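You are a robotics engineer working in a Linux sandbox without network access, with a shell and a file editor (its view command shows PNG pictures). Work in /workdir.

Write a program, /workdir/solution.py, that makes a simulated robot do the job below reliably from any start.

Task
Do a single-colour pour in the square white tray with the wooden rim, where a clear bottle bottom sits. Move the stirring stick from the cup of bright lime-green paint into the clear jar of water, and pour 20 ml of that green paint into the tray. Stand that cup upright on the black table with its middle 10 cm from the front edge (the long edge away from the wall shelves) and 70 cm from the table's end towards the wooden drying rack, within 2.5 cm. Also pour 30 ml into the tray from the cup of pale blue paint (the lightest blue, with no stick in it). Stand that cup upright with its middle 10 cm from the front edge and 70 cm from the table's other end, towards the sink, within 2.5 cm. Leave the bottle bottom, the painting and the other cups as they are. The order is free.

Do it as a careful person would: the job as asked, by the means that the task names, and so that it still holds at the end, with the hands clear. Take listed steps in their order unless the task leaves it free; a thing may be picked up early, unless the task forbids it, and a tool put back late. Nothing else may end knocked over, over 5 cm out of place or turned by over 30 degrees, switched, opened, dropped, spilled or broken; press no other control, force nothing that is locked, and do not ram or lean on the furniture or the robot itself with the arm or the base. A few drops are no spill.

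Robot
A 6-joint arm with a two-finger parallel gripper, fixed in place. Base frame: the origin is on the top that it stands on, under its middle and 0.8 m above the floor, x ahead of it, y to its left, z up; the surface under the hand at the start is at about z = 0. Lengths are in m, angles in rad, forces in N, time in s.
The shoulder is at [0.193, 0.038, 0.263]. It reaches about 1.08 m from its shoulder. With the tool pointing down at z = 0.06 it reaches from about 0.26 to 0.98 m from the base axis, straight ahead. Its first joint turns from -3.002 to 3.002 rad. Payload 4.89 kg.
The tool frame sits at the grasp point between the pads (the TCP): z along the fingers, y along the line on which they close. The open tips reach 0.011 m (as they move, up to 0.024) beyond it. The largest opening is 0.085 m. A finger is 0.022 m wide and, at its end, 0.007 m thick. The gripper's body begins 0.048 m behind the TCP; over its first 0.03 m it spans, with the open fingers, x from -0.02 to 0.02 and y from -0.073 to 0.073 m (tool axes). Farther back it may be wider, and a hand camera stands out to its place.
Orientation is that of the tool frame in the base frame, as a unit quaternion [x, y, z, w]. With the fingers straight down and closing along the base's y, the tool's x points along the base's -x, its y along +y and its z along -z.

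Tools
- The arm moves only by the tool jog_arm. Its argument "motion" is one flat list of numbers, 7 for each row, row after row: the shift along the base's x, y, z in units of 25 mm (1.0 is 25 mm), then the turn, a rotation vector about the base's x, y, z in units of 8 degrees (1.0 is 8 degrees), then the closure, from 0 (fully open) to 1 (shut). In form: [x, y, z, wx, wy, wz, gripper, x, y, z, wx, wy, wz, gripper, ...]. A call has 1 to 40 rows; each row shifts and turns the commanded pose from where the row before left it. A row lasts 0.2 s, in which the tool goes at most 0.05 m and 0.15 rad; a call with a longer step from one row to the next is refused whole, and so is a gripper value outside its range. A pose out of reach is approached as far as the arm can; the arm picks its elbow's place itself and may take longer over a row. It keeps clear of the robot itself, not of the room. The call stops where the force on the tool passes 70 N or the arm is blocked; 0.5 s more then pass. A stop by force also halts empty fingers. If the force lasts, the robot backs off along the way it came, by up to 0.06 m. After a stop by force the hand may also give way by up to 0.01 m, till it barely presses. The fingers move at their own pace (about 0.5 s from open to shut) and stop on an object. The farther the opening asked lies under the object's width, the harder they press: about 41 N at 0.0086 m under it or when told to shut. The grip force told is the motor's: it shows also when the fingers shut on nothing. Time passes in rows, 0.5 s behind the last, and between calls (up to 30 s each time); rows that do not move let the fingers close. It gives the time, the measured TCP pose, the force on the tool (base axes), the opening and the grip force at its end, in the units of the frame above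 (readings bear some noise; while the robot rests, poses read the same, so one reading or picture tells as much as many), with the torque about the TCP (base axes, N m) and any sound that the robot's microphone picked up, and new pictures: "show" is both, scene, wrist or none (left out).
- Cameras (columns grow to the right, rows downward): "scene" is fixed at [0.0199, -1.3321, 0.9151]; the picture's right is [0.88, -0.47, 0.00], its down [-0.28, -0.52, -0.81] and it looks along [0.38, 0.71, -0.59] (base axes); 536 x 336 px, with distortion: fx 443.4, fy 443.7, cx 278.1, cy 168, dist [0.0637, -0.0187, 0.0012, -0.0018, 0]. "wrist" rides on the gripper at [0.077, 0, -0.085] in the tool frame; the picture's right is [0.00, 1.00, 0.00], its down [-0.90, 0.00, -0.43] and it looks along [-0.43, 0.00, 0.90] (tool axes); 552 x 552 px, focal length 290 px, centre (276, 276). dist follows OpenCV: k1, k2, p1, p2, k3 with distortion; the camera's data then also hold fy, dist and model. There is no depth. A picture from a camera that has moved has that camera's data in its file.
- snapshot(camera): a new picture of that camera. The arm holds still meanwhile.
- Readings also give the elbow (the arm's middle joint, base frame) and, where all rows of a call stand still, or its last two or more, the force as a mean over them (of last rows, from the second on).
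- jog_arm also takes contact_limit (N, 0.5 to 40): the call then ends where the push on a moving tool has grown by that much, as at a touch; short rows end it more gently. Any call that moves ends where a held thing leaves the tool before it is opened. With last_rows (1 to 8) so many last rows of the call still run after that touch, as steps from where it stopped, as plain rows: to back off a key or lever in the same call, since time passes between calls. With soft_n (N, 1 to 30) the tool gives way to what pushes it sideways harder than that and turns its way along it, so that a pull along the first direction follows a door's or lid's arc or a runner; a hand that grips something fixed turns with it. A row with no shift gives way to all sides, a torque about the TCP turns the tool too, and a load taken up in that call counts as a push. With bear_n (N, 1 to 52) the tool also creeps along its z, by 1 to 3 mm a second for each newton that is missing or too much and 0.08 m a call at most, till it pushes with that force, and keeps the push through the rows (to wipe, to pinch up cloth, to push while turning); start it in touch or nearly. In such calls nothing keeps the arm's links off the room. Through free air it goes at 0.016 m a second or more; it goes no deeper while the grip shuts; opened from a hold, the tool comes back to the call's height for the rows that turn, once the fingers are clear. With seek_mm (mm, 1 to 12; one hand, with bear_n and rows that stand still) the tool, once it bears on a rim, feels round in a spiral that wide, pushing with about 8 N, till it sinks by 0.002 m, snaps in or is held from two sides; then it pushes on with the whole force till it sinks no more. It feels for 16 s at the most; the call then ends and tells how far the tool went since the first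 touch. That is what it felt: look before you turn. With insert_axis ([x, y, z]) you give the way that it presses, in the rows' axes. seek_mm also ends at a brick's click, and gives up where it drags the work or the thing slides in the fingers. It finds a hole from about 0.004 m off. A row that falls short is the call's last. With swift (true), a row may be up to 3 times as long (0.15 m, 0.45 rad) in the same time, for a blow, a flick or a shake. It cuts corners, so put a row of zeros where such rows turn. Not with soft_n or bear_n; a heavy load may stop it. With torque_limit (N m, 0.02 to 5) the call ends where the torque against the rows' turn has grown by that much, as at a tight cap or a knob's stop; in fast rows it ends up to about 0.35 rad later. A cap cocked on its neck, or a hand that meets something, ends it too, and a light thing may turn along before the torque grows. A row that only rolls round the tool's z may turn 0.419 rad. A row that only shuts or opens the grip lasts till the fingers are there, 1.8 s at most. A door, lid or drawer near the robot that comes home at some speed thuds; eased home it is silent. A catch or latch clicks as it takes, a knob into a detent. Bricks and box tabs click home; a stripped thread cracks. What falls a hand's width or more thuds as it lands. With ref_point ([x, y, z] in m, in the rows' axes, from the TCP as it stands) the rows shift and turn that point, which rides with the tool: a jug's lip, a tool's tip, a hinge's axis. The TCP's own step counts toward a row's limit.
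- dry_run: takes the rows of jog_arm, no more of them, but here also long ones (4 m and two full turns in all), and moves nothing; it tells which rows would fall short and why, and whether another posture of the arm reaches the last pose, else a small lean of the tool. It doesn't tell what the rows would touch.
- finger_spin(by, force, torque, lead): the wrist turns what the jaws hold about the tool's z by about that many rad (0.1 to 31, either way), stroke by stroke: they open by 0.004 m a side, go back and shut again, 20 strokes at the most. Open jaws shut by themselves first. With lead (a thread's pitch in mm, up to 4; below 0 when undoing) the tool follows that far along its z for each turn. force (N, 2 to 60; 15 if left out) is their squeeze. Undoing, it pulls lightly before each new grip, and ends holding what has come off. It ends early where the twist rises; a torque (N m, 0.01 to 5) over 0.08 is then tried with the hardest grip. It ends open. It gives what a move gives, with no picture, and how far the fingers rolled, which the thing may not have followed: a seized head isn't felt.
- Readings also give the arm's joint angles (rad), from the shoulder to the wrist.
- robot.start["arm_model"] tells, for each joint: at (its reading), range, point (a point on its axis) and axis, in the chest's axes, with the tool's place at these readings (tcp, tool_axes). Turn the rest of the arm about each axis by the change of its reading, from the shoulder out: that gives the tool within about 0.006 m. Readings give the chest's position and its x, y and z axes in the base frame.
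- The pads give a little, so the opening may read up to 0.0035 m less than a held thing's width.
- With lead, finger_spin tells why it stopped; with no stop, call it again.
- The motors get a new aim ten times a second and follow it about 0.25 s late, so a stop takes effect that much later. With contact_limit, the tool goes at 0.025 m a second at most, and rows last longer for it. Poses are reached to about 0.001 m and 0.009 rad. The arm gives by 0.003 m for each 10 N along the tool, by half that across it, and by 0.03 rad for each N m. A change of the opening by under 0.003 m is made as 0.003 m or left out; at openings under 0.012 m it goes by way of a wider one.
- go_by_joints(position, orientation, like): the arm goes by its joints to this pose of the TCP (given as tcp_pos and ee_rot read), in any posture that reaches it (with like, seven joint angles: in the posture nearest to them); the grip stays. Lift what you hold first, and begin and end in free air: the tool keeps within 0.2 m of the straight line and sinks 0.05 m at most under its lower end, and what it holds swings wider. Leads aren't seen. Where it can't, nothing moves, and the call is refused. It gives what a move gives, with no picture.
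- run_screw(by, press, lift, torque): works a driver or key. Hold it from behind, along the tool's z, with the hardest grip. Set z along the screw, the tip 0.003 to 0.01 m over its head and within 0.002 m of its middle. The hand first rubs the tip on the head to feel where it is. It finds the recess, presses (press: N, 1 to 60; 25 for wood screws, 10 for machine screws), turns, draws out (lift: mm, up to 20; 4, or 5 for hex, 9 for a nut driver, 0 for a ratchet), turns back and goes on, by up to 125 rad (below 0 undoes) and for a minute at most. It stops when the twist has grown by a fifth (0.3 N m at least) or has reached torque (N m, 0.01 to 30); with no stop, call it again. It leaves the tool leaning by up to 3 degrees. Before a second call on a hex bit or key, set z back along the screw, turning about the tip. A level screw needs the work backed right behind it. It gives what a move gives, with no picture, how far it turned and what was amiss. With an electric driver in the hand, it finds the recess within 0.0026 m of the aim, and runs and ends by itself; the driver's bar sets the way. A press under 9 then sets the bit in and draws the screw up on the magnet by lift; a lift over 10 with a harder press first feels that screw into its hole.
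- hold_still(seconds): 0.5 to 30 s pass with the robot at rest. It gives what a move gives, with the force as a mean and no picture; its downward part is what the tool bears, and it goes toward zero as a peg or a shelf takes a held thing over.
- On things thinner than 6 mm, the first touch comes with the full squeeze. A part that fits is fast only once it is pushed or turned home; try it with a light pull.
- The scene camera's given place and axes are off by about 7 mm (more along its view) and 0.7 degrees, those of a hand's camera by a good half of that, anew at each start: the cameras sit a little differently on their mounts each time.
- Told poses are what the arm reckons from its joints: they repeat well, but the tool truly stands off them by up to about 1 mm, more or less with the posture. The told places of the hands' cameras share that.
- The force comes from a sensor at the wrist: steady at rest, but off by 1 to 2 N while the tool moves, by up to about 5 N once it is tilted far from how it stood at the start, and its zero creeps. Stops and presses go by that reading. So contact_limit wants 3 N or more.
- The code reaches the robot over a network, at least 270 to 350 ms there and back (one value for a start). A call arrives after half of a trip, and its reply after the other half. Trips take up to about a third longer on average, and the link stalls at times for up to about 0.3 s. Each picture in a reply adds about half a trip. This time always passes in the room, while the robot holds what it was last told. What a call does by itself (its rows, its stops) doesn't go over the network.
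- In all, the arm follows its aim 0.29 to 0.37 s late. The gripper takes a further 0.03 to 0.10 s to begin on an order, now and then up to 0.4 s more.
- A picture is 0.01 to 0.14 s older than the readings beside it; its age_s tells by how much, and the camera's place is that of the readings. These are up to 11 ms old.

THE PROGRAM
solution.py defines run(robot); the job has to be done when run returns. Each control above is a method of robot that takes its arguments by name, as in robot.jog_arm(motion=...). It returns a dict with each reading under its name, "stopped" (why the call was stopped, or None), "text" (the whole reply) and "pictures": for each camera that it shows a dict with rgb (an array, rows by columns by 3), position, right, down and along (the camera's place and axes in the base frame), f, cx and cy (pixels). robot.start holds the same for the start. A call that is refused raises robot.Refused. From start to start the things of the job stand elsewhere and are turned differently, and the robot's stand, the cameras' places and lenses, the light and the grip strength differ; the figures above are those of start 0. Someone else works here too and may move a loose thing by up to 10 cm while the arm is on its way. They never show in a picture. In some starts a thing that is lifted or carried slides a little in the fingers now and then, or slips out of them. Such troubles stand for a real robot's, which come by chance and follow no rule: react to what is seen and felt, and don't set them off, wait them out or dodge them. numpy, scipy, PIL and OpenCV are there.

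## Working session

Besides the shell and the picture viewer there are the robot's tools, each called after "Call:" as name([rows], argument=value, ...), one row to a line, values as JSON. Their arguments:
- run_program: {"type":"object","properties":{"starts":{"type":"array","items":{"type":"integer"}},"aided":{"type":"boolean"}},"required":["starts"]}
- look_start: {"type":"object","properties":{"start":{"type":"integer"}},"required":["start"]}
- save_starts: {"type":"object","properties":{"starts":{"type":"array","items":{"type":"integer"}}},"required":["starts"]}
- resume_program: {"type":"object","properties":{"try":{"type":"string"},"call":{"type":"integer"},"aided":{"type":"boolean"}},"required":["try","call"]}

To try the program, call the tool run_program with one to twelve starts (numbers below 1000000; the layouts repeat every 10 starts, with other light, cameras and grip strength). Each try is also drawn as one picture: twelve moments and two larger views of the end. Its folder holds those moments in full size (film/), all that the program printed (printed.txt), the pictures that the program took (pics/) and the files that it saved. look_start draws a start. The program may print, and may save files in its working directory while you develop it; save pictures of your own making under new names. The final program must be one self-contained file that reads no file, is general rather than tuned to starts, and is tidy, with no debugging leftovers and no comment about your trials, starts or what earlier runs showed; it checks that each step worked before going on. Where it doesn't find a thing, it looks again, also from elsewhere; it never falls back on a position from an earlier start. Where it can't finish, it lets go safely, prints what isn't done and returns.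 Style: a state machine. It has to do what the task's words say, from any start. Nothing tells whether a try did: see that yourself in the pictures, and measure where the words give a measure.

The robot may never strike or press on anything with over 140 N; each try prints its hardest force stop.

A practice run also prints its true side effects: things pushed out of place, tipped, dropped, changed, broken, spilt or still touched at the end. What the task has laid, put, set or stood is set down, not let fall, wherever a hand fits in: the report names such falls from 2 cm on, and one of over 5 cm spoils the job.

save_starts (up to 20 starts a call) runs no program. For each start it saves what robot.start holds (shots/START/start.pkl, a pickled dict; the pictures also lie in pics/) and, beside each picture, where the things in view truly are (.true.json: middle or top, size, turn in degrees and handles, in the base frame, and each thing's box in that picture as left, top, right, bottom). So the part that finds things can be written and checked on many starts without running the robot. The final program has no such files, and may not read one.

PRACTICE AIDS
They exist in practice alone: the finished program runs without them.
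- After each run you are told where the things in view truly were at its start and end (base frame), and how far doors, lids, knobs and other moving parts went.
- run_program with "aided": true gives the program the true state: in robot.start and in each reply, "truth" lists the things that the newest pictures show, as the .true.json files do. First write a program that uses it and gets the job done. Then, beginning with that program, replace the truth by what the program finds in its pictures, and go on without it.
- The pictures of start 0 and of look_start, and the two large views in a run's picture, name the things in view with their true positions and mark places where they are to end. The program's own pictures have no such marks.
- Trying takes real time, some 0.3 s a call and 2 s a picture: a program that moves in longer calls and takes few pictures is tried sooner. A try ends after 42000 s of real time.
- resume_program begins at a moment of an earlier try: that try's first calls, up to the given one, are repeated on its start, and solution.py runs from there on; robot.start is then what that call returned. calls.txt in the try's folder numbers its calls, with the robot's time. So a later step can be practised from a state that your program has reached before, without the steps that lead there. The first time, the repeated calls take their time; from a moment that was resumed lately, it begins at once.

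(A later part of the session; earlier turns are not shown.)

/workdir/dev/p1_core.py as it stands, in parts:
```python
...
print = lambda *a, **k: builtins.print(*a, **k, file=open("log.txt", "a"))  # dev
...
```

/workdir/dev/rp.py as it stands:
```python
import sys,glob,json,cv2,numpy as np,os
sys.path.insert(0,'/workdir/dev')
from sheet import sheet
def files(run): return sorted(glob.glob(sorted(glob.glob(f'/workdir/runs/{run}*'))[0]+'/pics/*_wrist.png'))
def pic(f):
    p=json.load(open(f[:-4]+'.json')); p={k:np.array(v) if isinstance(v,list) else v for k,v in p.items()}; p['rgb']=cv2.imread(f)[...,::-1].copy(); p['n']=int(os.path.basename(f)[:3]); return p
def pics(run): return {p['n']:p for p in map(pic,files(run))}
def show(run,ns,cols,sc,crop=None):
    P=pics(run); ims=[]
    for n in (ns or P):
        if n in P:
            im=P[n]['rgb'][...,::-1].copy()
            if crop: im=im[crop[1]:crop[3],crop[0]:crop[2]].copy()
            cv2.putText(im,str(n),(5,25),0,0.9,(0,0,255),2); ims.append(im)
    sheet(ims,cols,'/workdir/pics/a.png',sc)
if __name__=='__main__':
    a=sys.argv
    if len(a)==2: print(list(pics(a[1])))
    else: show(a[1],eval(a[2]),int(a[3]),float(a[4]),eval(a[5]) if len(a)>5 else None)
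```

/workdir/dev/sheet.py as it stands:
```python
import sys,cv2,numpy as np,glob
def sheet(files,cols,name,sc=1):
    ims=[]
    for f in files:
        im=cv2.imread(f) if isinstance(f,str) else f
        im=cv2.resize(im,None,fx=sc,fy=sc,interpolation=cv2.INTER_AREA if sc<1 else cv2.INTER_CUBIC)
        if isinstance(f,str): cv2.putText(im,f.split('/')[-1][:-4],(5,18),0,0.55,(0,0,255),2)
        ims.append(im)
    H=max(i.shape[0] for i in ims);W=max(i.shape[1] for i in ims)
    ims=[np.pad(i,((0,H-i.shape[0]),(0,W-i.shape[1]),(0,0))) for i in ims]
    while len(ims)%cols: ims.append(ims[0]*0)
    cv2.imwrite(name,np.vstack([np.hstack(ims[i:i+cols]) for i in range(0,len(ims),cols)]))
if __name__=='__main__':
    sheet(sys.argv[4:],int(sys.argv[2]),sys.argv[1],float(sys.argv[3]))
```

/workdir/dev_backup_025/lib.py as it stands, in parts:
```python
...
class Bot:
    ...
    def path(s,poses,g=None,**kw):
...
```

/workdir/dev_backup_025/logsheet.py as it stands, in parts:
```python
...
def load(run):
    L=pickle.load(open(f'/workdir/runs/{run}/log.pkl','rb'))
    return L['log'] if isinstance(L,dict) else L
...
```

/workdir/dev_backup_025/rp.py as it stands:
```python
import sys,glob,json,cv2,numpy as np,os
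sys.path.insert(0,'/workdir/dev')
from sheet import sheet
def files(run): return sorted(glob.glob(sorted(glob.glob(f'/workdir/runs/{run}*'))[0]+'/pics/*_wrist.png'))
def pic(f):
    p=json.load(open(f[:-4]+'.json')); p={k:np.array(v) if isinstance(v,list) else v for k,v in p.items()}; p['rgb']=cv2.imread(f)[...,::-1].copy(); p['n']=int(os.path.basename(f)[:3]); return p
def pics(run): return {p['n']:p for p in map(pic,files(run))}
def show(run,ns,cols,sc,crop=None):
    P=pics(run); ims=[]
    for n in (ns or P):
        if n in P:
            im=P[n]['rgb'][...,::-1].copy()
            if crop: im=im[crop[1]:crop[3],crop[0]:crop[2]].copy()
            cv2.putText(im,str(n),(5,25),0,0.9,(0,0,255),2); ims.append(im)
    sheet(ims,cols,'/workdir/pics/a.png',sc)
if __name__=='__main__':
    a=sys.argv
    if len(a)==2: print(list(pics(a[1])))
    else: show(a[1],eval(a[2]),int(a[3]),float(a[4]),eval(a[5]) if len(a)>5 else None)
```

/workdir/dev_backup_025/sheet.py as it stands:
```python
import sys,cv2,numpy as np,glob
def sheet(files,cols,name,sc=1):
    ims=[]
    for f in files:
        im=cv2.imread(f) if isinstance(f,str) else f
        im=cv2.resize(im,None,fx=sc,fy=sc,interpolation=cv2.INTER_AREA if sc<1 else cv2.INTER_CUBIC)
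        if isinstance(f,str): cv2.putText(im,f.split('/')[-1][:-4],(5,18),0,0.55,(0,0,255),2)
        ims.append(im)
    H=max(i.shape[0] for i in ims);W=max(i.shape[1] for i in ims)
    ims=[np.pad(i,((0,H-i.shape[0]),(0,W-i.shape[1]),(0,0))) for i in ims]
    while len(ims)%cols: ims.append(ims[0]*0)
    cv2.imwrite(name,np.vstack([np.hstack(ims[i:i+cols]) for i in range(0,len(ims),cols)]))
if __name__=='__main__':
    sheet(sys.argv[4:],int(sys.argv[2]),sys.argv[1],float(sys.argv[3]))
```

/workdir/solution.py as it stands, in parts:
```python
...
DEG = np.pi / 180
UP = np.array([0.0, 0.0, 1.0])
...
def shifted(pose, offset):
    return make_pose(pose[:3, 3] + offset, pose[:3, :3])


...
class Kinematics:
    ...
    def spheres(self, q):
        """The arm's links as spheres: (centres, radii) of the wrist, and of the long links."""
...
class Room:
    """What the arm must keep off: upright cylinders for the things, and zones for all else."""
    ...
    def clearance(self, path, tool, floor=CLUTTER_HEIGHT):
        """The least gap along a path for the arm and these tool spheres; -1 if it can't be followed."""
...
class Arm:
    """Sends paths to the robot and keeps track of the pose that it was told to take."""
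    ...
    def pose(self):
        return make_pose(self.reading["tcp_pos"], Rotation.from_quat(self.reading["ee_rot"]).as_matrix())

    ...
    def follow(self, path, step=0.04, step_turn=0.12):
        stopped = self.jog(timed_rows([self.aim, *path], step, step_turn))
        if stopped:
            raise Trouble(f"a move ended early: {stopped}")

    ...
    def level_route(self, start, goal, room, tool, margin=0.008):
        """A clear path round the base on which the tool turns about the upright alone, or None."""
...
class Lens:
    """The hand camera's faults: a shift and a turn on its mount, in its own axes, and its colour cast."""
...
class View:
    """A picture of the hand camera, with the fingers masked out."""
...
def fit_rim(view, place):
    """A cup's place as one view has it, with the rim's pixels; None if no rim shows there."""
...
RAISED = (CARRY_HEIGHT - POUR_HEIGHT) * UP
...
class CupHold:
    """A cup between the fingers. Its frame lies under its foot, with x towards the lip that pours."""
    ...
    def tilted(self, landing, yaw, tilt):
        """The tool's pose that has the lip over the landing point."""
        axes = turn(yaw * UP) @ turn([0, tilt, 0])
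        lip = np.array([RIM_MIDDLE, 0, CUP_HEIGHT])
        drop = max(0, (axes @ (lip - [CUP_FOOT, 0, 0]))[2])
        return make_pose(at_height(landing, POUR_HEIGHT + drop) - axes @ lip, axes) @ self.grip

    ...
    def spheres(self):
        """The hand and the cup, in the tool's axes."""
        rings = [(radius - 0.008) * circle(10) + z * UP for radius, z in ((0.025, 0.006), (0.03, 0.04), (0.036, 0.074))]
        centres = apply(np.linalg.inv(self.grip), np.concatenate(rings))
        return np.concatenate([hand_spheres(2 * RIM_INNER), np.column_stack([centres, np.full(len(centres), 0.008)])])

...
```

View /workdir/runs/030_start30/film.png

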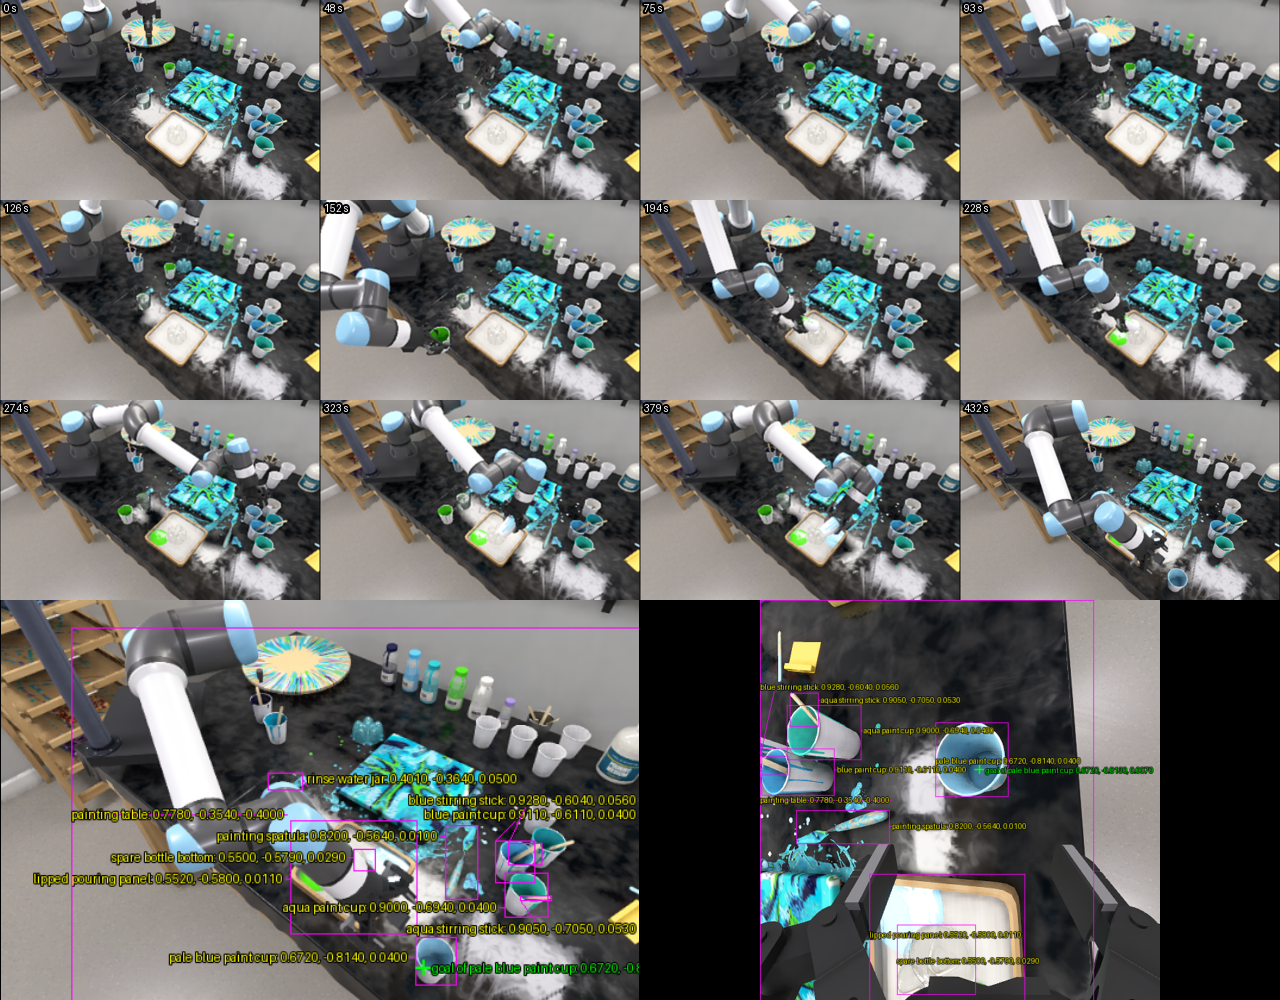

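```bash
cd /workdir; sed -n 167,255p solution.py | head -45; sed -n 108,116p solution.py; sed -n 274,311p solution.py; python3 - <<'E'
import sys; sys.path.insert(0,'dev')
import rp, numpy as np
import final_030 as S
P=rp.pics('030_start30'); ns=list(P)[-6:]
lens=S.Lens()
for n in ns:
    v=S.View(P[n],lens)
    fit=S.fit_rim(v,np.array([0.318,-0.46,0]))
    print(n, None if fit is None else np.round(fit[0],4))
E
ls shots | head -3
```

```text
class Kinematics:
    """Closed-form kinematics of the six joints, with the elbow up and the wrist unflipped."""

    TOOL_DOWN = np.diag([-1.0, 1.0, -1.0])
    FIRST_JOINT_LIMIT = 1.7

    def __init__(self, start):
        model = start["arm_model"]
        self.used = [i for i, axis in enumerate(model["axis"]) if np.any(axis)]
        points = np.array(model["point"])[self.used]
        side = np.array(model["axis"][self.used[1]])
        links = np.diff(points, axis=0)
        in_plane = np.linalg.norm(links - np.outer(links @ side, side), axis=1)
        self.origin = points[0] + start["chest position"]
        self.upper, self.fore = in_plane[1], in_plane[2]
        self.shoulder_offset = links[0] @ side
        self.offset = (points[4] - points[0]) @ side
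        flange = np.array(model["tcp"]) - points[4]
        self.tool = flange @ model["axis"][self.used[5]]
        self.wrist = np.sqrt(flange @ flange - self.tool ** 2)
        limits = np.array(model["range"])[self.used]
        self.low, self.high = limits[:, 0] + 0.05, limits[:, 1] - 0.05
        self.low[0], self.high[0] = -self.FIRST_JOINT_LIMIT, self.FIRST_JOINT_LIMIT
        self.low[2], self.low[4] = 0.25, 0.35
        self.high[4] = np.pi - 0.35

    def _links(self, q):
        """The elbow, the three wrist points and the poses for rows of joint angles."""
        out, side = heading(q[:, 0]), heading(q[:, 0] + np.pi / 2)

        def lean(angle):
            return out * np.sin(angle)[:, None] + UP * np.cos(angle)[:, None]

        bend = q[:, 1] + q[:, 2] - q[:, 3]
        elbow = self.origin + self.upper * lean(q[:, 1])
        first = elbow + self.fore * lean(q[:, 1] + q[:, 2])
        second = first + self.offset * side
        third = second + self.wrist * lean(bend + np.pi / 2)
        poses = np.tile(np.eye(4), (len(q), 1, 1))
        poses[:, :3, :3] = (axis_turns(2, q[:, 0]) @ axis_turns(1, bend) @ axis_turns(0, np.pi / 2 - q[:, 4])
                            @ self.TOOL_DOWN @ axis_turns(2, q[:, 5]))
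        poses[:, :3, 3] = third + self.tool * poses[:, :3, 2]
        return elbow, first, second, third, poses

    def poses(self, q):


def tool_axes(yaw, pitch):
    """Fingers point along yaw and down by pitch, close level, and the camera is on top."""
    z = heading(yaw) * np.cos(pitch) - UP * np.sin(pitch)
    x = heading(yaw) * np.sin(pitch) + UP * np.cos(pitch)
    return np.column_stack([x, np.cross(z, x), z])


class Room:
    """What the arm must keep off: upright cylinders for the things, and zones for all else."""

    CLUTTER_HEIGHT = 0.035      # the painting, the tray and other flat things
    ARM_FLOOR = 0.10            # the arm's links stay above this anywhere
    BACK_STRIP = 0.72           # bottles and shelves stand beyond this distance from the front edge
    STAND = (0.0, 0.0, 0.24, 0.34)

    def __init__(self, kinematics, cylinders=(), table=None):
        self.kinematics, self.table = kinematics, table
        self.cylinders = np.array([self.STAND, *cylinders], float)

    def _gaps(self, centres, radii, floor):
        x, y, radius, top = self.cylinders.T
        beside = np.hypot(centres[..., 0, None] - x, centres[..., 1, None] - y) - radius
        above = centres[..., 2, None] - top
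        outside = np.hypot(np.maximum(beside, 0), np.maximum(above, 0))
        gaps = (outside + np.minimum(np.maximum(beside, above), 0)).min(-1)
        gaps = np.minimum(gaps, centres[..., 2] - floor)
        if self.table is not None:
            gaps = np.minimum(gaps, self.BACK_STRIP - self.table.depth(centres))
        return (gaps - radii).min()

    def clearance(self, path, tool, floor=CLUTTER_HEIGHT):
        """The least gap along a path for the arm and these tool spheres; -1 if it can't be followed."""
        path = np.reshape(path, (-1, 4, 4))
        q = self.kinematics.joints(path)
        if np.isnan(q).any() or (len(q) > 1 and np.abs(np.diff(q, axis=0)).max() > 0.6):
            return -1.0
        centres = np.einsum("nij,mj->nmi", path[:, :3, :3], tool[:, :3]) + path[:, None, :3, 3]
        wrist, (long, long_radii) = self.kinematics.spheres(q)
        to_arm = np.linalg.norm(centres[:, :, None] - long[:, None], axis=-1) - tool[:, 3, None] - long_radii
        return float(min(self._gaps(centres, tool[:, 3], floor), self._gaps(*wrist, self.ARM_FLOOR),
                         self._gaps(long[:, :8], long_radii[:8], self.ARM_FLOOR), to_arm.min() - 0.02))


# ---------------------------------------------------------------- moving

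275 None
281 None
283 [ 0.3186 -0.4709  0.    ]
285 [ 0.31   -0.4663  0.    ]
288 None
290 None
0
1
10
```

```bash
cd /workdir; cat > dev/dump2.py <<'E'
import sys, pickle
sys.path.insert(0,'/workdir/dev')
from final_030 import *
import final_030 as S
SPOT=np.array([0.566,-0.073,0])
def run(robot):
    start=dict(robot.start)
    if "arm_model" not in start:
        start["arm_model"]=pickle.load(open('/workdir/shots/1/start.pkl','rb'))["arm_model"]
    robot.start=start
    arm=Arm(robot)
    arm.asked_gap=0.0575
    z=arm.pose[:3,2]; pitch=np.arcsin(-z[2]); print('pitch',np.degrees(pitch),arm.pose[:3,3],arm.gap,arm.squeeze)
    hold=CupHold(pitch)
    room=Room(arm.kinematics,[(0.379,-0.203,0.05,0.13),(0.375,0.007,0.045,0.12),(0.329,0.117,0.045,0.12),(0.662,0.003,0.05,0.05),(0.318,-0.39,0.04,0.08)])
    tool=hold.spheres()
    for yaw in np.array([0,10,-10,20,-20,30,-30,40,-40,50,-50,60,-60,70,-70,80,-80,90,-90,100,-100,110,-110,120,-120])*DEG:
        path=[shifted(hold.tilted(SPOT,yaw,t),0.02*UP) for t in np.linspace(0,112*DEG,24)]
        top=shifted(path[0],RAISED)
        if room.clearance([top,*path],tool,0.005)>0.004 and (way:=arm.level_route(arm.aim,top,room,tool)):
            break
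    else:
        print('no way'); return
    print('yaw',np.degrees(yaw))
    arm.follow(way,step=0.03,step_turn=0.1)
    sw=lambda a,b,st: arm.follow([shifted(hold.tilted(SPOT,yaw,t*DEG),0.02*UP) for t in np.linspace(a,b,20)],0.012,st)
    sw(0,55,0.08); sw(55,112,0.015)
    robot.hold_still(seconds=25); robot.snapshot(camera="wrist")
E
cp dev/dump2.py solution.py
```

```text
(no output)
```

Call:
resume_program(try="030_start38", call=242)

```text
start 38: the program ran to its end; ended at 449 s after 7 calls; force stops 0; side effects: cup pale blue tipped; spilled 21 ml or g; cup pale blue is still touched; something was spilt; picture: runs/031_start38/film.png
truly, at the start (base frame, m): green stirring stick middle [0.569, -0.086, 0.053], turned -60.0 degrees; rinse water jar middle [0.379, -0.203, 0.05], turned 3.0 degrees; green paint cup middle [0.563, -0.076, 0.04], turned -45.0 degrees; lipped pouring panel middle [0.552, -0.509, 0.011], turned -45.0 degrees; painting table middle [0.778, -0.283, -0.4], turned -45.0 degrees; pale blue paint cup middle [0.924, -0.451, 0.04], turned -45.0 degrees; turquoise stirring stick middle [0.381, 0.017, 0.053], turned 58.0 degrees; turquoise paint cup middle [0.375, 0.007, 0.04], turned -45.0 degrees; painted bottle bottom middle [0.662, 0.003, 0.023], turned -28.0 degrees; navy stirring stick middle [0.326, 0.128, 0.053], turned 105.0 degrees; navy paint cup middle [0.329, 0.117, 0.04], turned -45.0 degrees; navy paint bottle cap middle [0.788, 0.308, 0.131], turned -45.0 degrees
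truly, at the end (base frame, m): green paint cup middle [0.318, -0.391, 0.04], turned -105.0 degrees; lipped pouring panel middle [0.552, -0.509, 0.011], turned -45.0 degrees; painting table middle [0.778, -0.283, -0.4], turned -45.0 degrees; pale blue paint cup middle [0.554, -0.052, 0.133], turned 83.0 degrees; painted bottle bottom middle [0.662, 0.003, 0.023], turned -28.0 degrees; turquoise stirring stick middle [0.381, 0.017, 0.053], turned 58.0 degrees; turquoise paint cup middle [0.375, 0.007, 0.04], turned -45.0 degrees; wet painting middle [0.747, -0.242, 0.015], turned -43.0 degrees; navy paint cup middle [0.329, 0.117, 0.04], turned -45.0 degrees; navy stirring stick middle [0.326, 0.128, 0.053], turned 105.0 degrees; teal paint bottle cap middle [0.904, 0.175, 0.131], turned -53.0 degrees; teal paint bottle middle [0.904, 0.175, 0.068], turned -53.0 degrees; blue paint bottle cap middle [0.857, 0.252, 0.131], turned -58.0 degrees; navy paint bottle cap middle [0.788, 0.308, 0.131], turned -45.0 degrees; blue paint bottle middle [0.857, 0.252, 0.068], turned -58.0 degrees; navy paint bottle middle [0.788, 0.308, 0.068], turned -45.0 degrees
pitch 49.87513146213586 [ 0.6093 -0.5262  0.1924] 0.0624 12.6
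yaw -59.99999999999999
```

Call:
resume_program(try="030_start38", call=151)

```text
start 38: the program ran to its end; ended at 333 s after 6 calls; force stops 0; side effects: cup pale blue tipped; spilled 50 ml or g; cup pale blue is still touched; something was spilt; picture: runs/032_start38/film.png
truly, at the start (base frame, m): green stirring stick middle [0.569, -0.086, 0.053], turned -60.0 degrees; rinse water jar middle [0.379, -0.203, 0.05], turned 3.0 degrees; green paint cup middle [0.563, -0.076, 0.04], turned -45.0 degrees; lipped pouring panel middle [0.552, -0.509, 0.011], turned -45.0 degrees; painting table middle [0.778, -0.283, -0.4], turned -45.0 degrees; pale blue paint cup middle [0.924, -0.451, 0.04], turned -45.0 degrees; turquoise stirring stick middle [0.381, 0.017, 0.053], turned 58.0 degrees; turquoise paint cup middle [0.375, 0.007, 0.04], turned -45.0 degrees; painted bottle bottom middle [0.662, 0.003, 0.023], turned -28.0 degrees; navy stirring stick middle [0.326, 0.128, 0.053], turned 105.0 degrees; navy paint cup middle [0.329, 0.117, 0.04], turned -45.0 degrees; navy paint bottle cap middle [0.788, 0.308, 0.131], turned -45.0 degrees
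truly, at the end (base frame, m): green paint cup middle [0.318, -0.391, 0.04], turned -105.0 degrees; lipped pouring panel middle [0.552, -0.509, 0.011], turned -45.0 degrees; painting table middle [0.778, -0.283, -0.4], turned -45.0 degrees; pale blue paint cup middle [0.555, -0.051, 0.133], turned 84.0 degrees; painted bottle bottom middle [0.662, 0.003, 0.023], turned -28.0 degrees; turquoise stirring stick middle [0.381, 0.017, 0.053], turned 58.0 degrees; turquoise paint cup middle [0.375, 0.007, 0.04], turned -45.0 degrees; wet painting middle [0.747, -0.242, 0.015], turned -43.0 degrees; navy paint cup middle [0.329, 0.117, 0.04], turned -45.0 degrees; navy stirring stick middle [0.326, 0.128, 0.053], turned 105.0 degrees; teal paint bottle cap middle [0.904, 0.175, 0.131], turned -53.0 degrees; teal paint bottle middle [0.904, 0.175, 0.068], turned -53.0 degrees; blue paint bottle cap middle [0.857, 0.252, 0.131], turned -58.0 degrees; navy paint bottle cap middle [0.788, 0.308, 0.131], turned -45.0 degrees; blue paint bottle middle [0.857, 0.252, 0.068], turned -58.0 degrees; navy paint bottle middle [0.788, 0.308, 0.068], turned -45.0 degrees
pitch 49.974922289494714 [ 0.9232 -0.4514  0.1936] 0.062 13.3
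yaw -59.99999999999999
```

```bash
cd /workdir; cp dev/final_030.py solution.py; md5sum solution.py
```

```text
64bd78ded40e04540430e1294651ade1  solution.py
```

```bash
cd /workdir; md5sum solution.py dev/final_030.py; sed -n 40,66p runs/030_start34/calls.txt | tr '\n' ';'; echo; sed -n 112,142p runs/030_start34/calls.txt | tr '\n' ';'; echo; sed -n 40,66p runs/030_start38/calls.txt | tr '\n' ';'; echo; for s in 30 31 32 33 34 35 36 37 38 39; do cmp runs/030_start$s/solution.py dev/final_030.py; cat runs/030_start$s/printed.txt | tr '\n' '|'; echo; done
```

```text
64bd78ded40e04540430e1294651ade1  solution.py
64bd78ded40e04540430e1294651ade1  dev/final_030.py
40 124.6 s jog_arm;41 124.9 s snapshot;42 128.5 s jog_arm;43 128.8 s snapshot;44 138.4 s jog_arm;45 138.7 s snapshot;46 141.9 s jog_arm;47 143.3 s jog_arm;48 144.7 s jog_arm;49 145.1 s snapshot;50 149.2 s jog_arm;51 149.5 s snapshot;52 152.6 s jog_arm;53 152.9 s snapshot;54 158.6 s jog_arm;55 158.9 s snapshot;56 163.7 s jog_arm;57 164.0 s snapshot;58 165.5 s jog_arm;59 165.8 s snapshot;60 167.4 s jog_arm;61 167.8 s snapshot;62 169.6 s jog_arm;63 169.9 s snapshot;64 171.7 s jog_arm;65 172.0 s snapshot;66 173.6 s jog_arm;
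112 218.0 s jog_arm;113 218.3 s snapshot;114 219.9 s jog_arm;115 220.2 s snapshot;116 221.8 s jog_arm;117 222.1 s snapshot;118 223.7 s jog_arm;119 224.0 s snapshot;120 225.5 s jog_arm;121 225.9 s snapshot;122 228.2 s jog_arm;123 228.5 s snapshot;124 230.3 s jog_arm;125 230.6 s snapshot;126 232.3 s jog_arm;127 232.7 s snapshot;128 234.4 s jog_arm;129 234.7 s snapshot;130 239.3 s jog_arm;131 241.5 s jog_arm;132 245.2 s jog_arm;133 245.5 s snapshot;134 249.0 s jog_arm;135 252.4 s jog_arm;136 253.8 s jog_arm;137 256.6 s jog_arm;138 257.9 s jog_arm;139 258.2 s snapshot;140 263.2 s jog_arm;141 263.6 s snapshot;142 272.8 s jog_arm;
40 124.8 s jog_arm;41 125.1 s snapshot;42 128.7 s jog_arm;43 129.1 s snapshot;44 138.4 s jog_arm;45 138.8 s snapshot;46 142.0 s jog_arm;47 143.4 s jog_arm;48 144.6 s jog_arm;49 146.0 s jog_arm;50 146.4 s snapshot;51 150.5 s jog_arm;52 150.8 s snapshot;53 153.9 s jog_arm;54 154.3 s snapshot;55 160.0 s jog_arm;56 160.3 s snapshot;57 164.9 s jog_arm;58 165.3 s snapshot;59 166.8 s jog_arm;60 167.1 s snapshot;61 168.9 s jog_arm;62 169.2 s snapshot;63 171.0 s jog_arm;64 171.3 s snapshot;65 173.1 s jog_arm;66 173.5 s snapshot;
Poured about 20 of 20 ml of the green paint.|Poured about 31 of 30 ml of the pale blue paint.|
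Poured about 19 of 20 ml of the green paint.|Poured about 30 of 30 ml of the pale blue paint.|
Poured about 21 of 20 ml of the green paint.|Poured about 30 of 30 ml of the pale blue paint.|
pick_stick: a move ended early: stopped in row 6: the held thing left the tool; the commanded pose is now the measured one|Poured about 20 of 20 ml of the green paint.|Poured about 31 of 30 ml of the pale blue paint.|
Poured about 22 of 20 ml of the green paint.|Poured about 30 of 30 ml of the pale blue paint.|
Poured about 20 of 20 ml of the green paint.|Poured about 29 of 30 ml of the pale blue paint.|
Poured about 20 of 20 ml of the green paint.|Poured about 31 of 30 ml of the pale blue paint.|
Poured about 19 of 20 ml of the green paint.|Poured about 30 of 30 ml of the pale blue paint.|
Poured about 20 of 20 ml of the green paint.|Poured about 26 of 30 ml of the pale blue paint.|
put_stick: the jar is not under the stick|Poured about 20 of 20 ml of the green paint.|Poured about 30 of 30 ml of the pale blue paint.|
```

View /workdir/runs/030_start39/film.png

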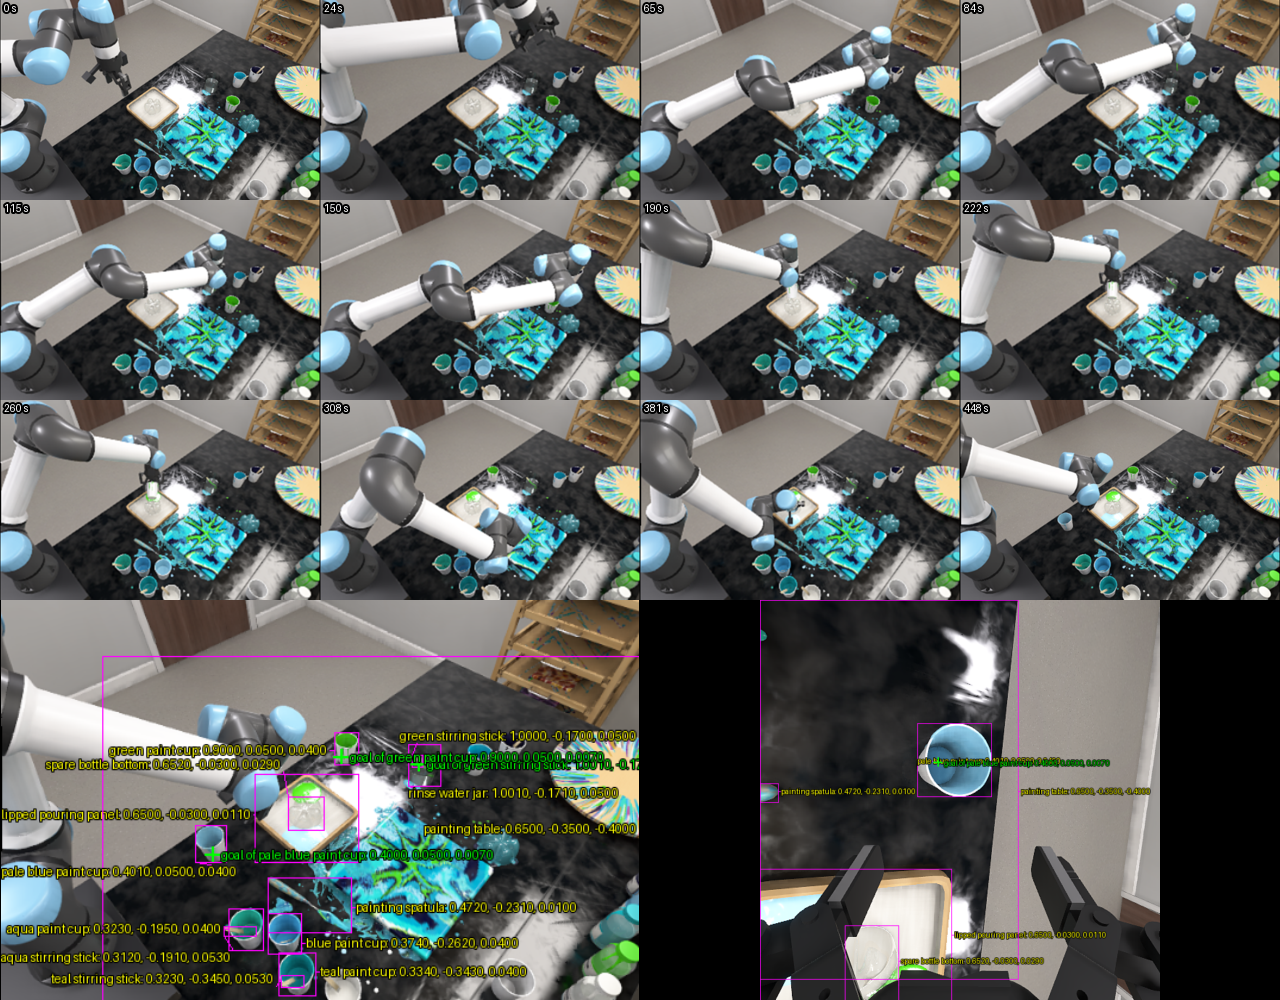

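```bash
cd /workdir; python3 dev/rp.py 030_start33 '[28,31,42,45,47,55]' 3 0.8; sed -e 's/SPOT=np.array(\[0.566,-0.073,0\])/SPOT=np.array([0.531,-0.108,0])/' -e 's/room=Room(arm.kinematics,.*/room=Room(arm.kinematics,[(0.404,-0.234,0.05,0.13),(0.340,-0.028,0.045,0.12),(0.294,0.082,0.045,0.12),(0.627,-0.032,0.05,0.05)])/' dev/dump2.py > solution.py; grep -n "SPOT=\|room=" solution.py
```

```text
5:SPOT=np.array([0.531,-0.108,0])
15:    room=Room(arm.kinematics,[(0.404,-0.234,0.05,0.13),(0.340,-0.028,0.045,0.12),(0.294,0.082,0.045,0.12),(0.627,-0.032,0.05,0.05)])
```

Call:
resume_program(try="030_start34", call=131)

```text
start 34: the program ran to its end; ended at 294 s after 6 calls; force stops 0; side effects: cup green tipped; spilled 22 ml or g; cup green is still touched; something was spilt; picture: runs/033_start34/film.png
truly, at the start (base frame, m): green stirring stick middle [0.534, -0.121, 0.053], turned -60.0 degrees; rinse water jar middle [0.404, -0.234, 0.05], turned -74.0 degrees; green paint cup middle [0.528, -0.111, 0.04], turned -45.0 degrees; lipped pouring panel middle [0.516, -0.544, 0.011], turned -45.0 degrees; painting table middle [0.743, -0.318, -0.4], turned -45.0 degrees; pale blue paint cup middle [0.889, -0.487, 0.04], turned -45.0 degrees; spare bottle bottom middle [0.515, -0.543, 0.029], turned -45.0 degrees
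truly, at the end (base frame, m): green stirring stick middle [0.404, -0.236, 0.05], turned -71.0 degrees; rinse water jar middle [0.404, -0.234, 0.05], turned -74.0 degrees; green paint cup middle [0.523, -0.086, 0.134], turned 73.0 degrees; lipped pouring panel middle [0.516, -0.544, 0.011], turned -45.0 degrees; painting table middle [0.743, -0.318, -0.4], turned -45.0 degrees; pale blue paint cup middle [0.889, -0.487, 0.04], turned -45.0 degrees; painted bottle bottom middle [0.627, -0.032, 0.023], turned -28.0 degrees; turquoise stirring stick middle [0.346, -0.019, 0.053], turned 58.0 degrees; turquoise paint cup middle [0.339, -0.028, 0.04], turned -45.0 degrees; wet painting middle [0.712, -0.277, 0.015], turned -43.0 degrees; navy paint cup middle [0.293, 0.081, 0.04], turned -45.0 degrees; navy stirring stick middle [0.29, 0.093, 0.053], turned 105.0 degrees; navy paint bottle cap middle [0.753, 0.273, 0.131], turned -45.0 degrees; navy paint bottle middle [0.753, 0.273, 0.068], turned -45.0 degrees
pitch 49.86732168939801 [ 0.4639 -0.5454  0.1972] 0.062 20.8
yaw -70.0
```

Call:
resume_program(try="030_start34", call=51)

```text
start 34: the program ran to its end; ended at 199 s after 6 calls; force stops 0; side effects: cup green tipped; spilled 42 ml or g; cup green is still touched; something was spilt; picture: runs/034_start34/film.png
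truly, at the start (base frame, m): green stirring stick middle [0.534, -0.121, 0.053], turned -60.0 degrees; rinse water jar middle [0.404, -0.234, 0.05], turned -74.0 degrees; green paint cup middle [0.528, -0.111, 0.04], turned -45.0 degrees; lipped pouring panel middle [0.516, -0.544, 0.011], turned -45.0 degrees; painting table middle [0.743, -0.318, -0.4], turned -45.0 degrees; pale blue paint cup middle [0.889, -0.487, 0.04], turned -45.0 degrees; spare bottle bottom middle [0.515, -0.543, 0.029], turned -45.0 degrees
truly, at the end (base frame, m): green stirring stick middle [0.404, -0.236, 0.05], turned -71.0 degrees; rinse water jar middle [0.404, -0.234, 0.05], turned -74.0 degrees; green paint cup middle [0.523, -0.086, 0.135], turned 73.0 degrees; lipped pouring panel middle [0.516, -0.544, 0.011], turned -45.0 degrees; painting table middle [0.743, -0.318, -0.4], turned -45.0 degrees; pale blue paint cup middle [0.889, -0.487, 0.04], turned -45.0 degrees; painted bottle bottom middle [0.627, -0.032, 0.023], turned -28.0 degrees; turquoise stirring stick middle [0.346, -0.019, 0.053], turned 58.0 degrees; turquoise paint cup middle [0.339, -0.028, 0.04], turned -45.0 degrees; wet painting middle [0.712, -0.277, 0.015], turned -43.0 degrees; navy paint cup middle [0.293, 0.081, 0.04], turned -45.0 degrees; navy stirring stick middle [0.29, 0.093, 0.053], turned 105.0 degrees; navy paint bottle cap middle [0.753, 0.273, 0.131], turned -45.0 degrees; navy paint bottle middle [0.753, 0.273, 0.068], turned -45.0 degrees
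pitch 50.02302754356758 [ 0.5299 -0.1145  0.1934] 0.062 21.0
yaw -70.0
```

```bash
cd /workdir; cp dev/final_030.py solution.py; md5sum solution.py
```

```text
64bd78ded40e04540430e1294651ade1  solution.py
```

View /workdir/pics/a.png

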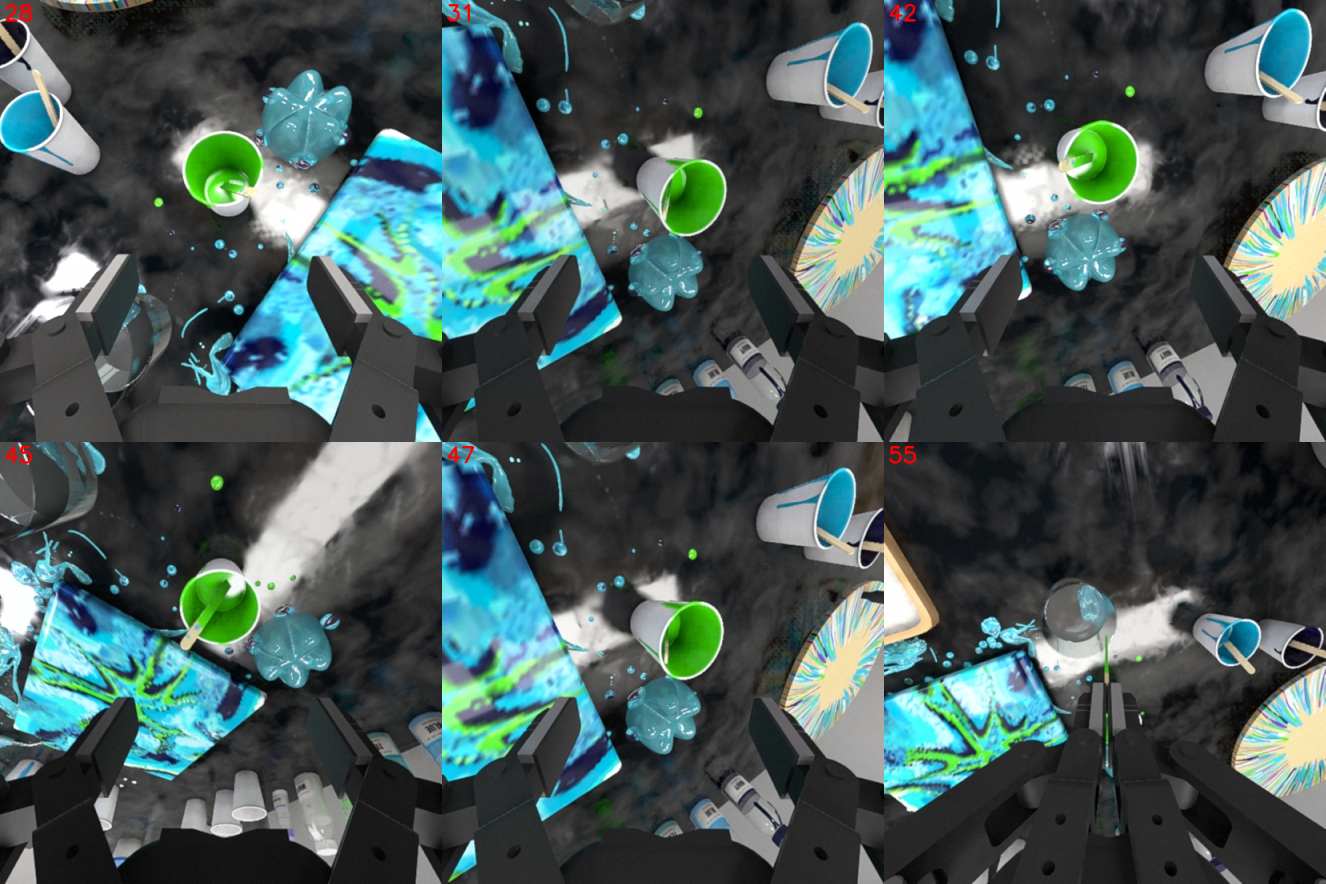

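```bash
cd /workdir; cmp solution.py runs/030_start30/solution.py && echo "same as the tried version"; python3 -c "import solution; print(solution.run)"; grep -nE "open\(|pickle|truth|sys\.path|imwrite|# dev" solution.py; grep -nE "^(import|from) " solution.py
```

```text
same as the tried version
<function run at 0x7fae2ce3ad40>
5:from copy import copy
6:from dataclasses import dataclass
7:from itertools import product
9:import cv2
10:import numpy as np
11:from scipy.ndimage import gaussian_filter1d, map_coordinates, maximum_filter
12:from scipy.optimize import least_squares
13:from scipy.spatial.transform import Rotation
```

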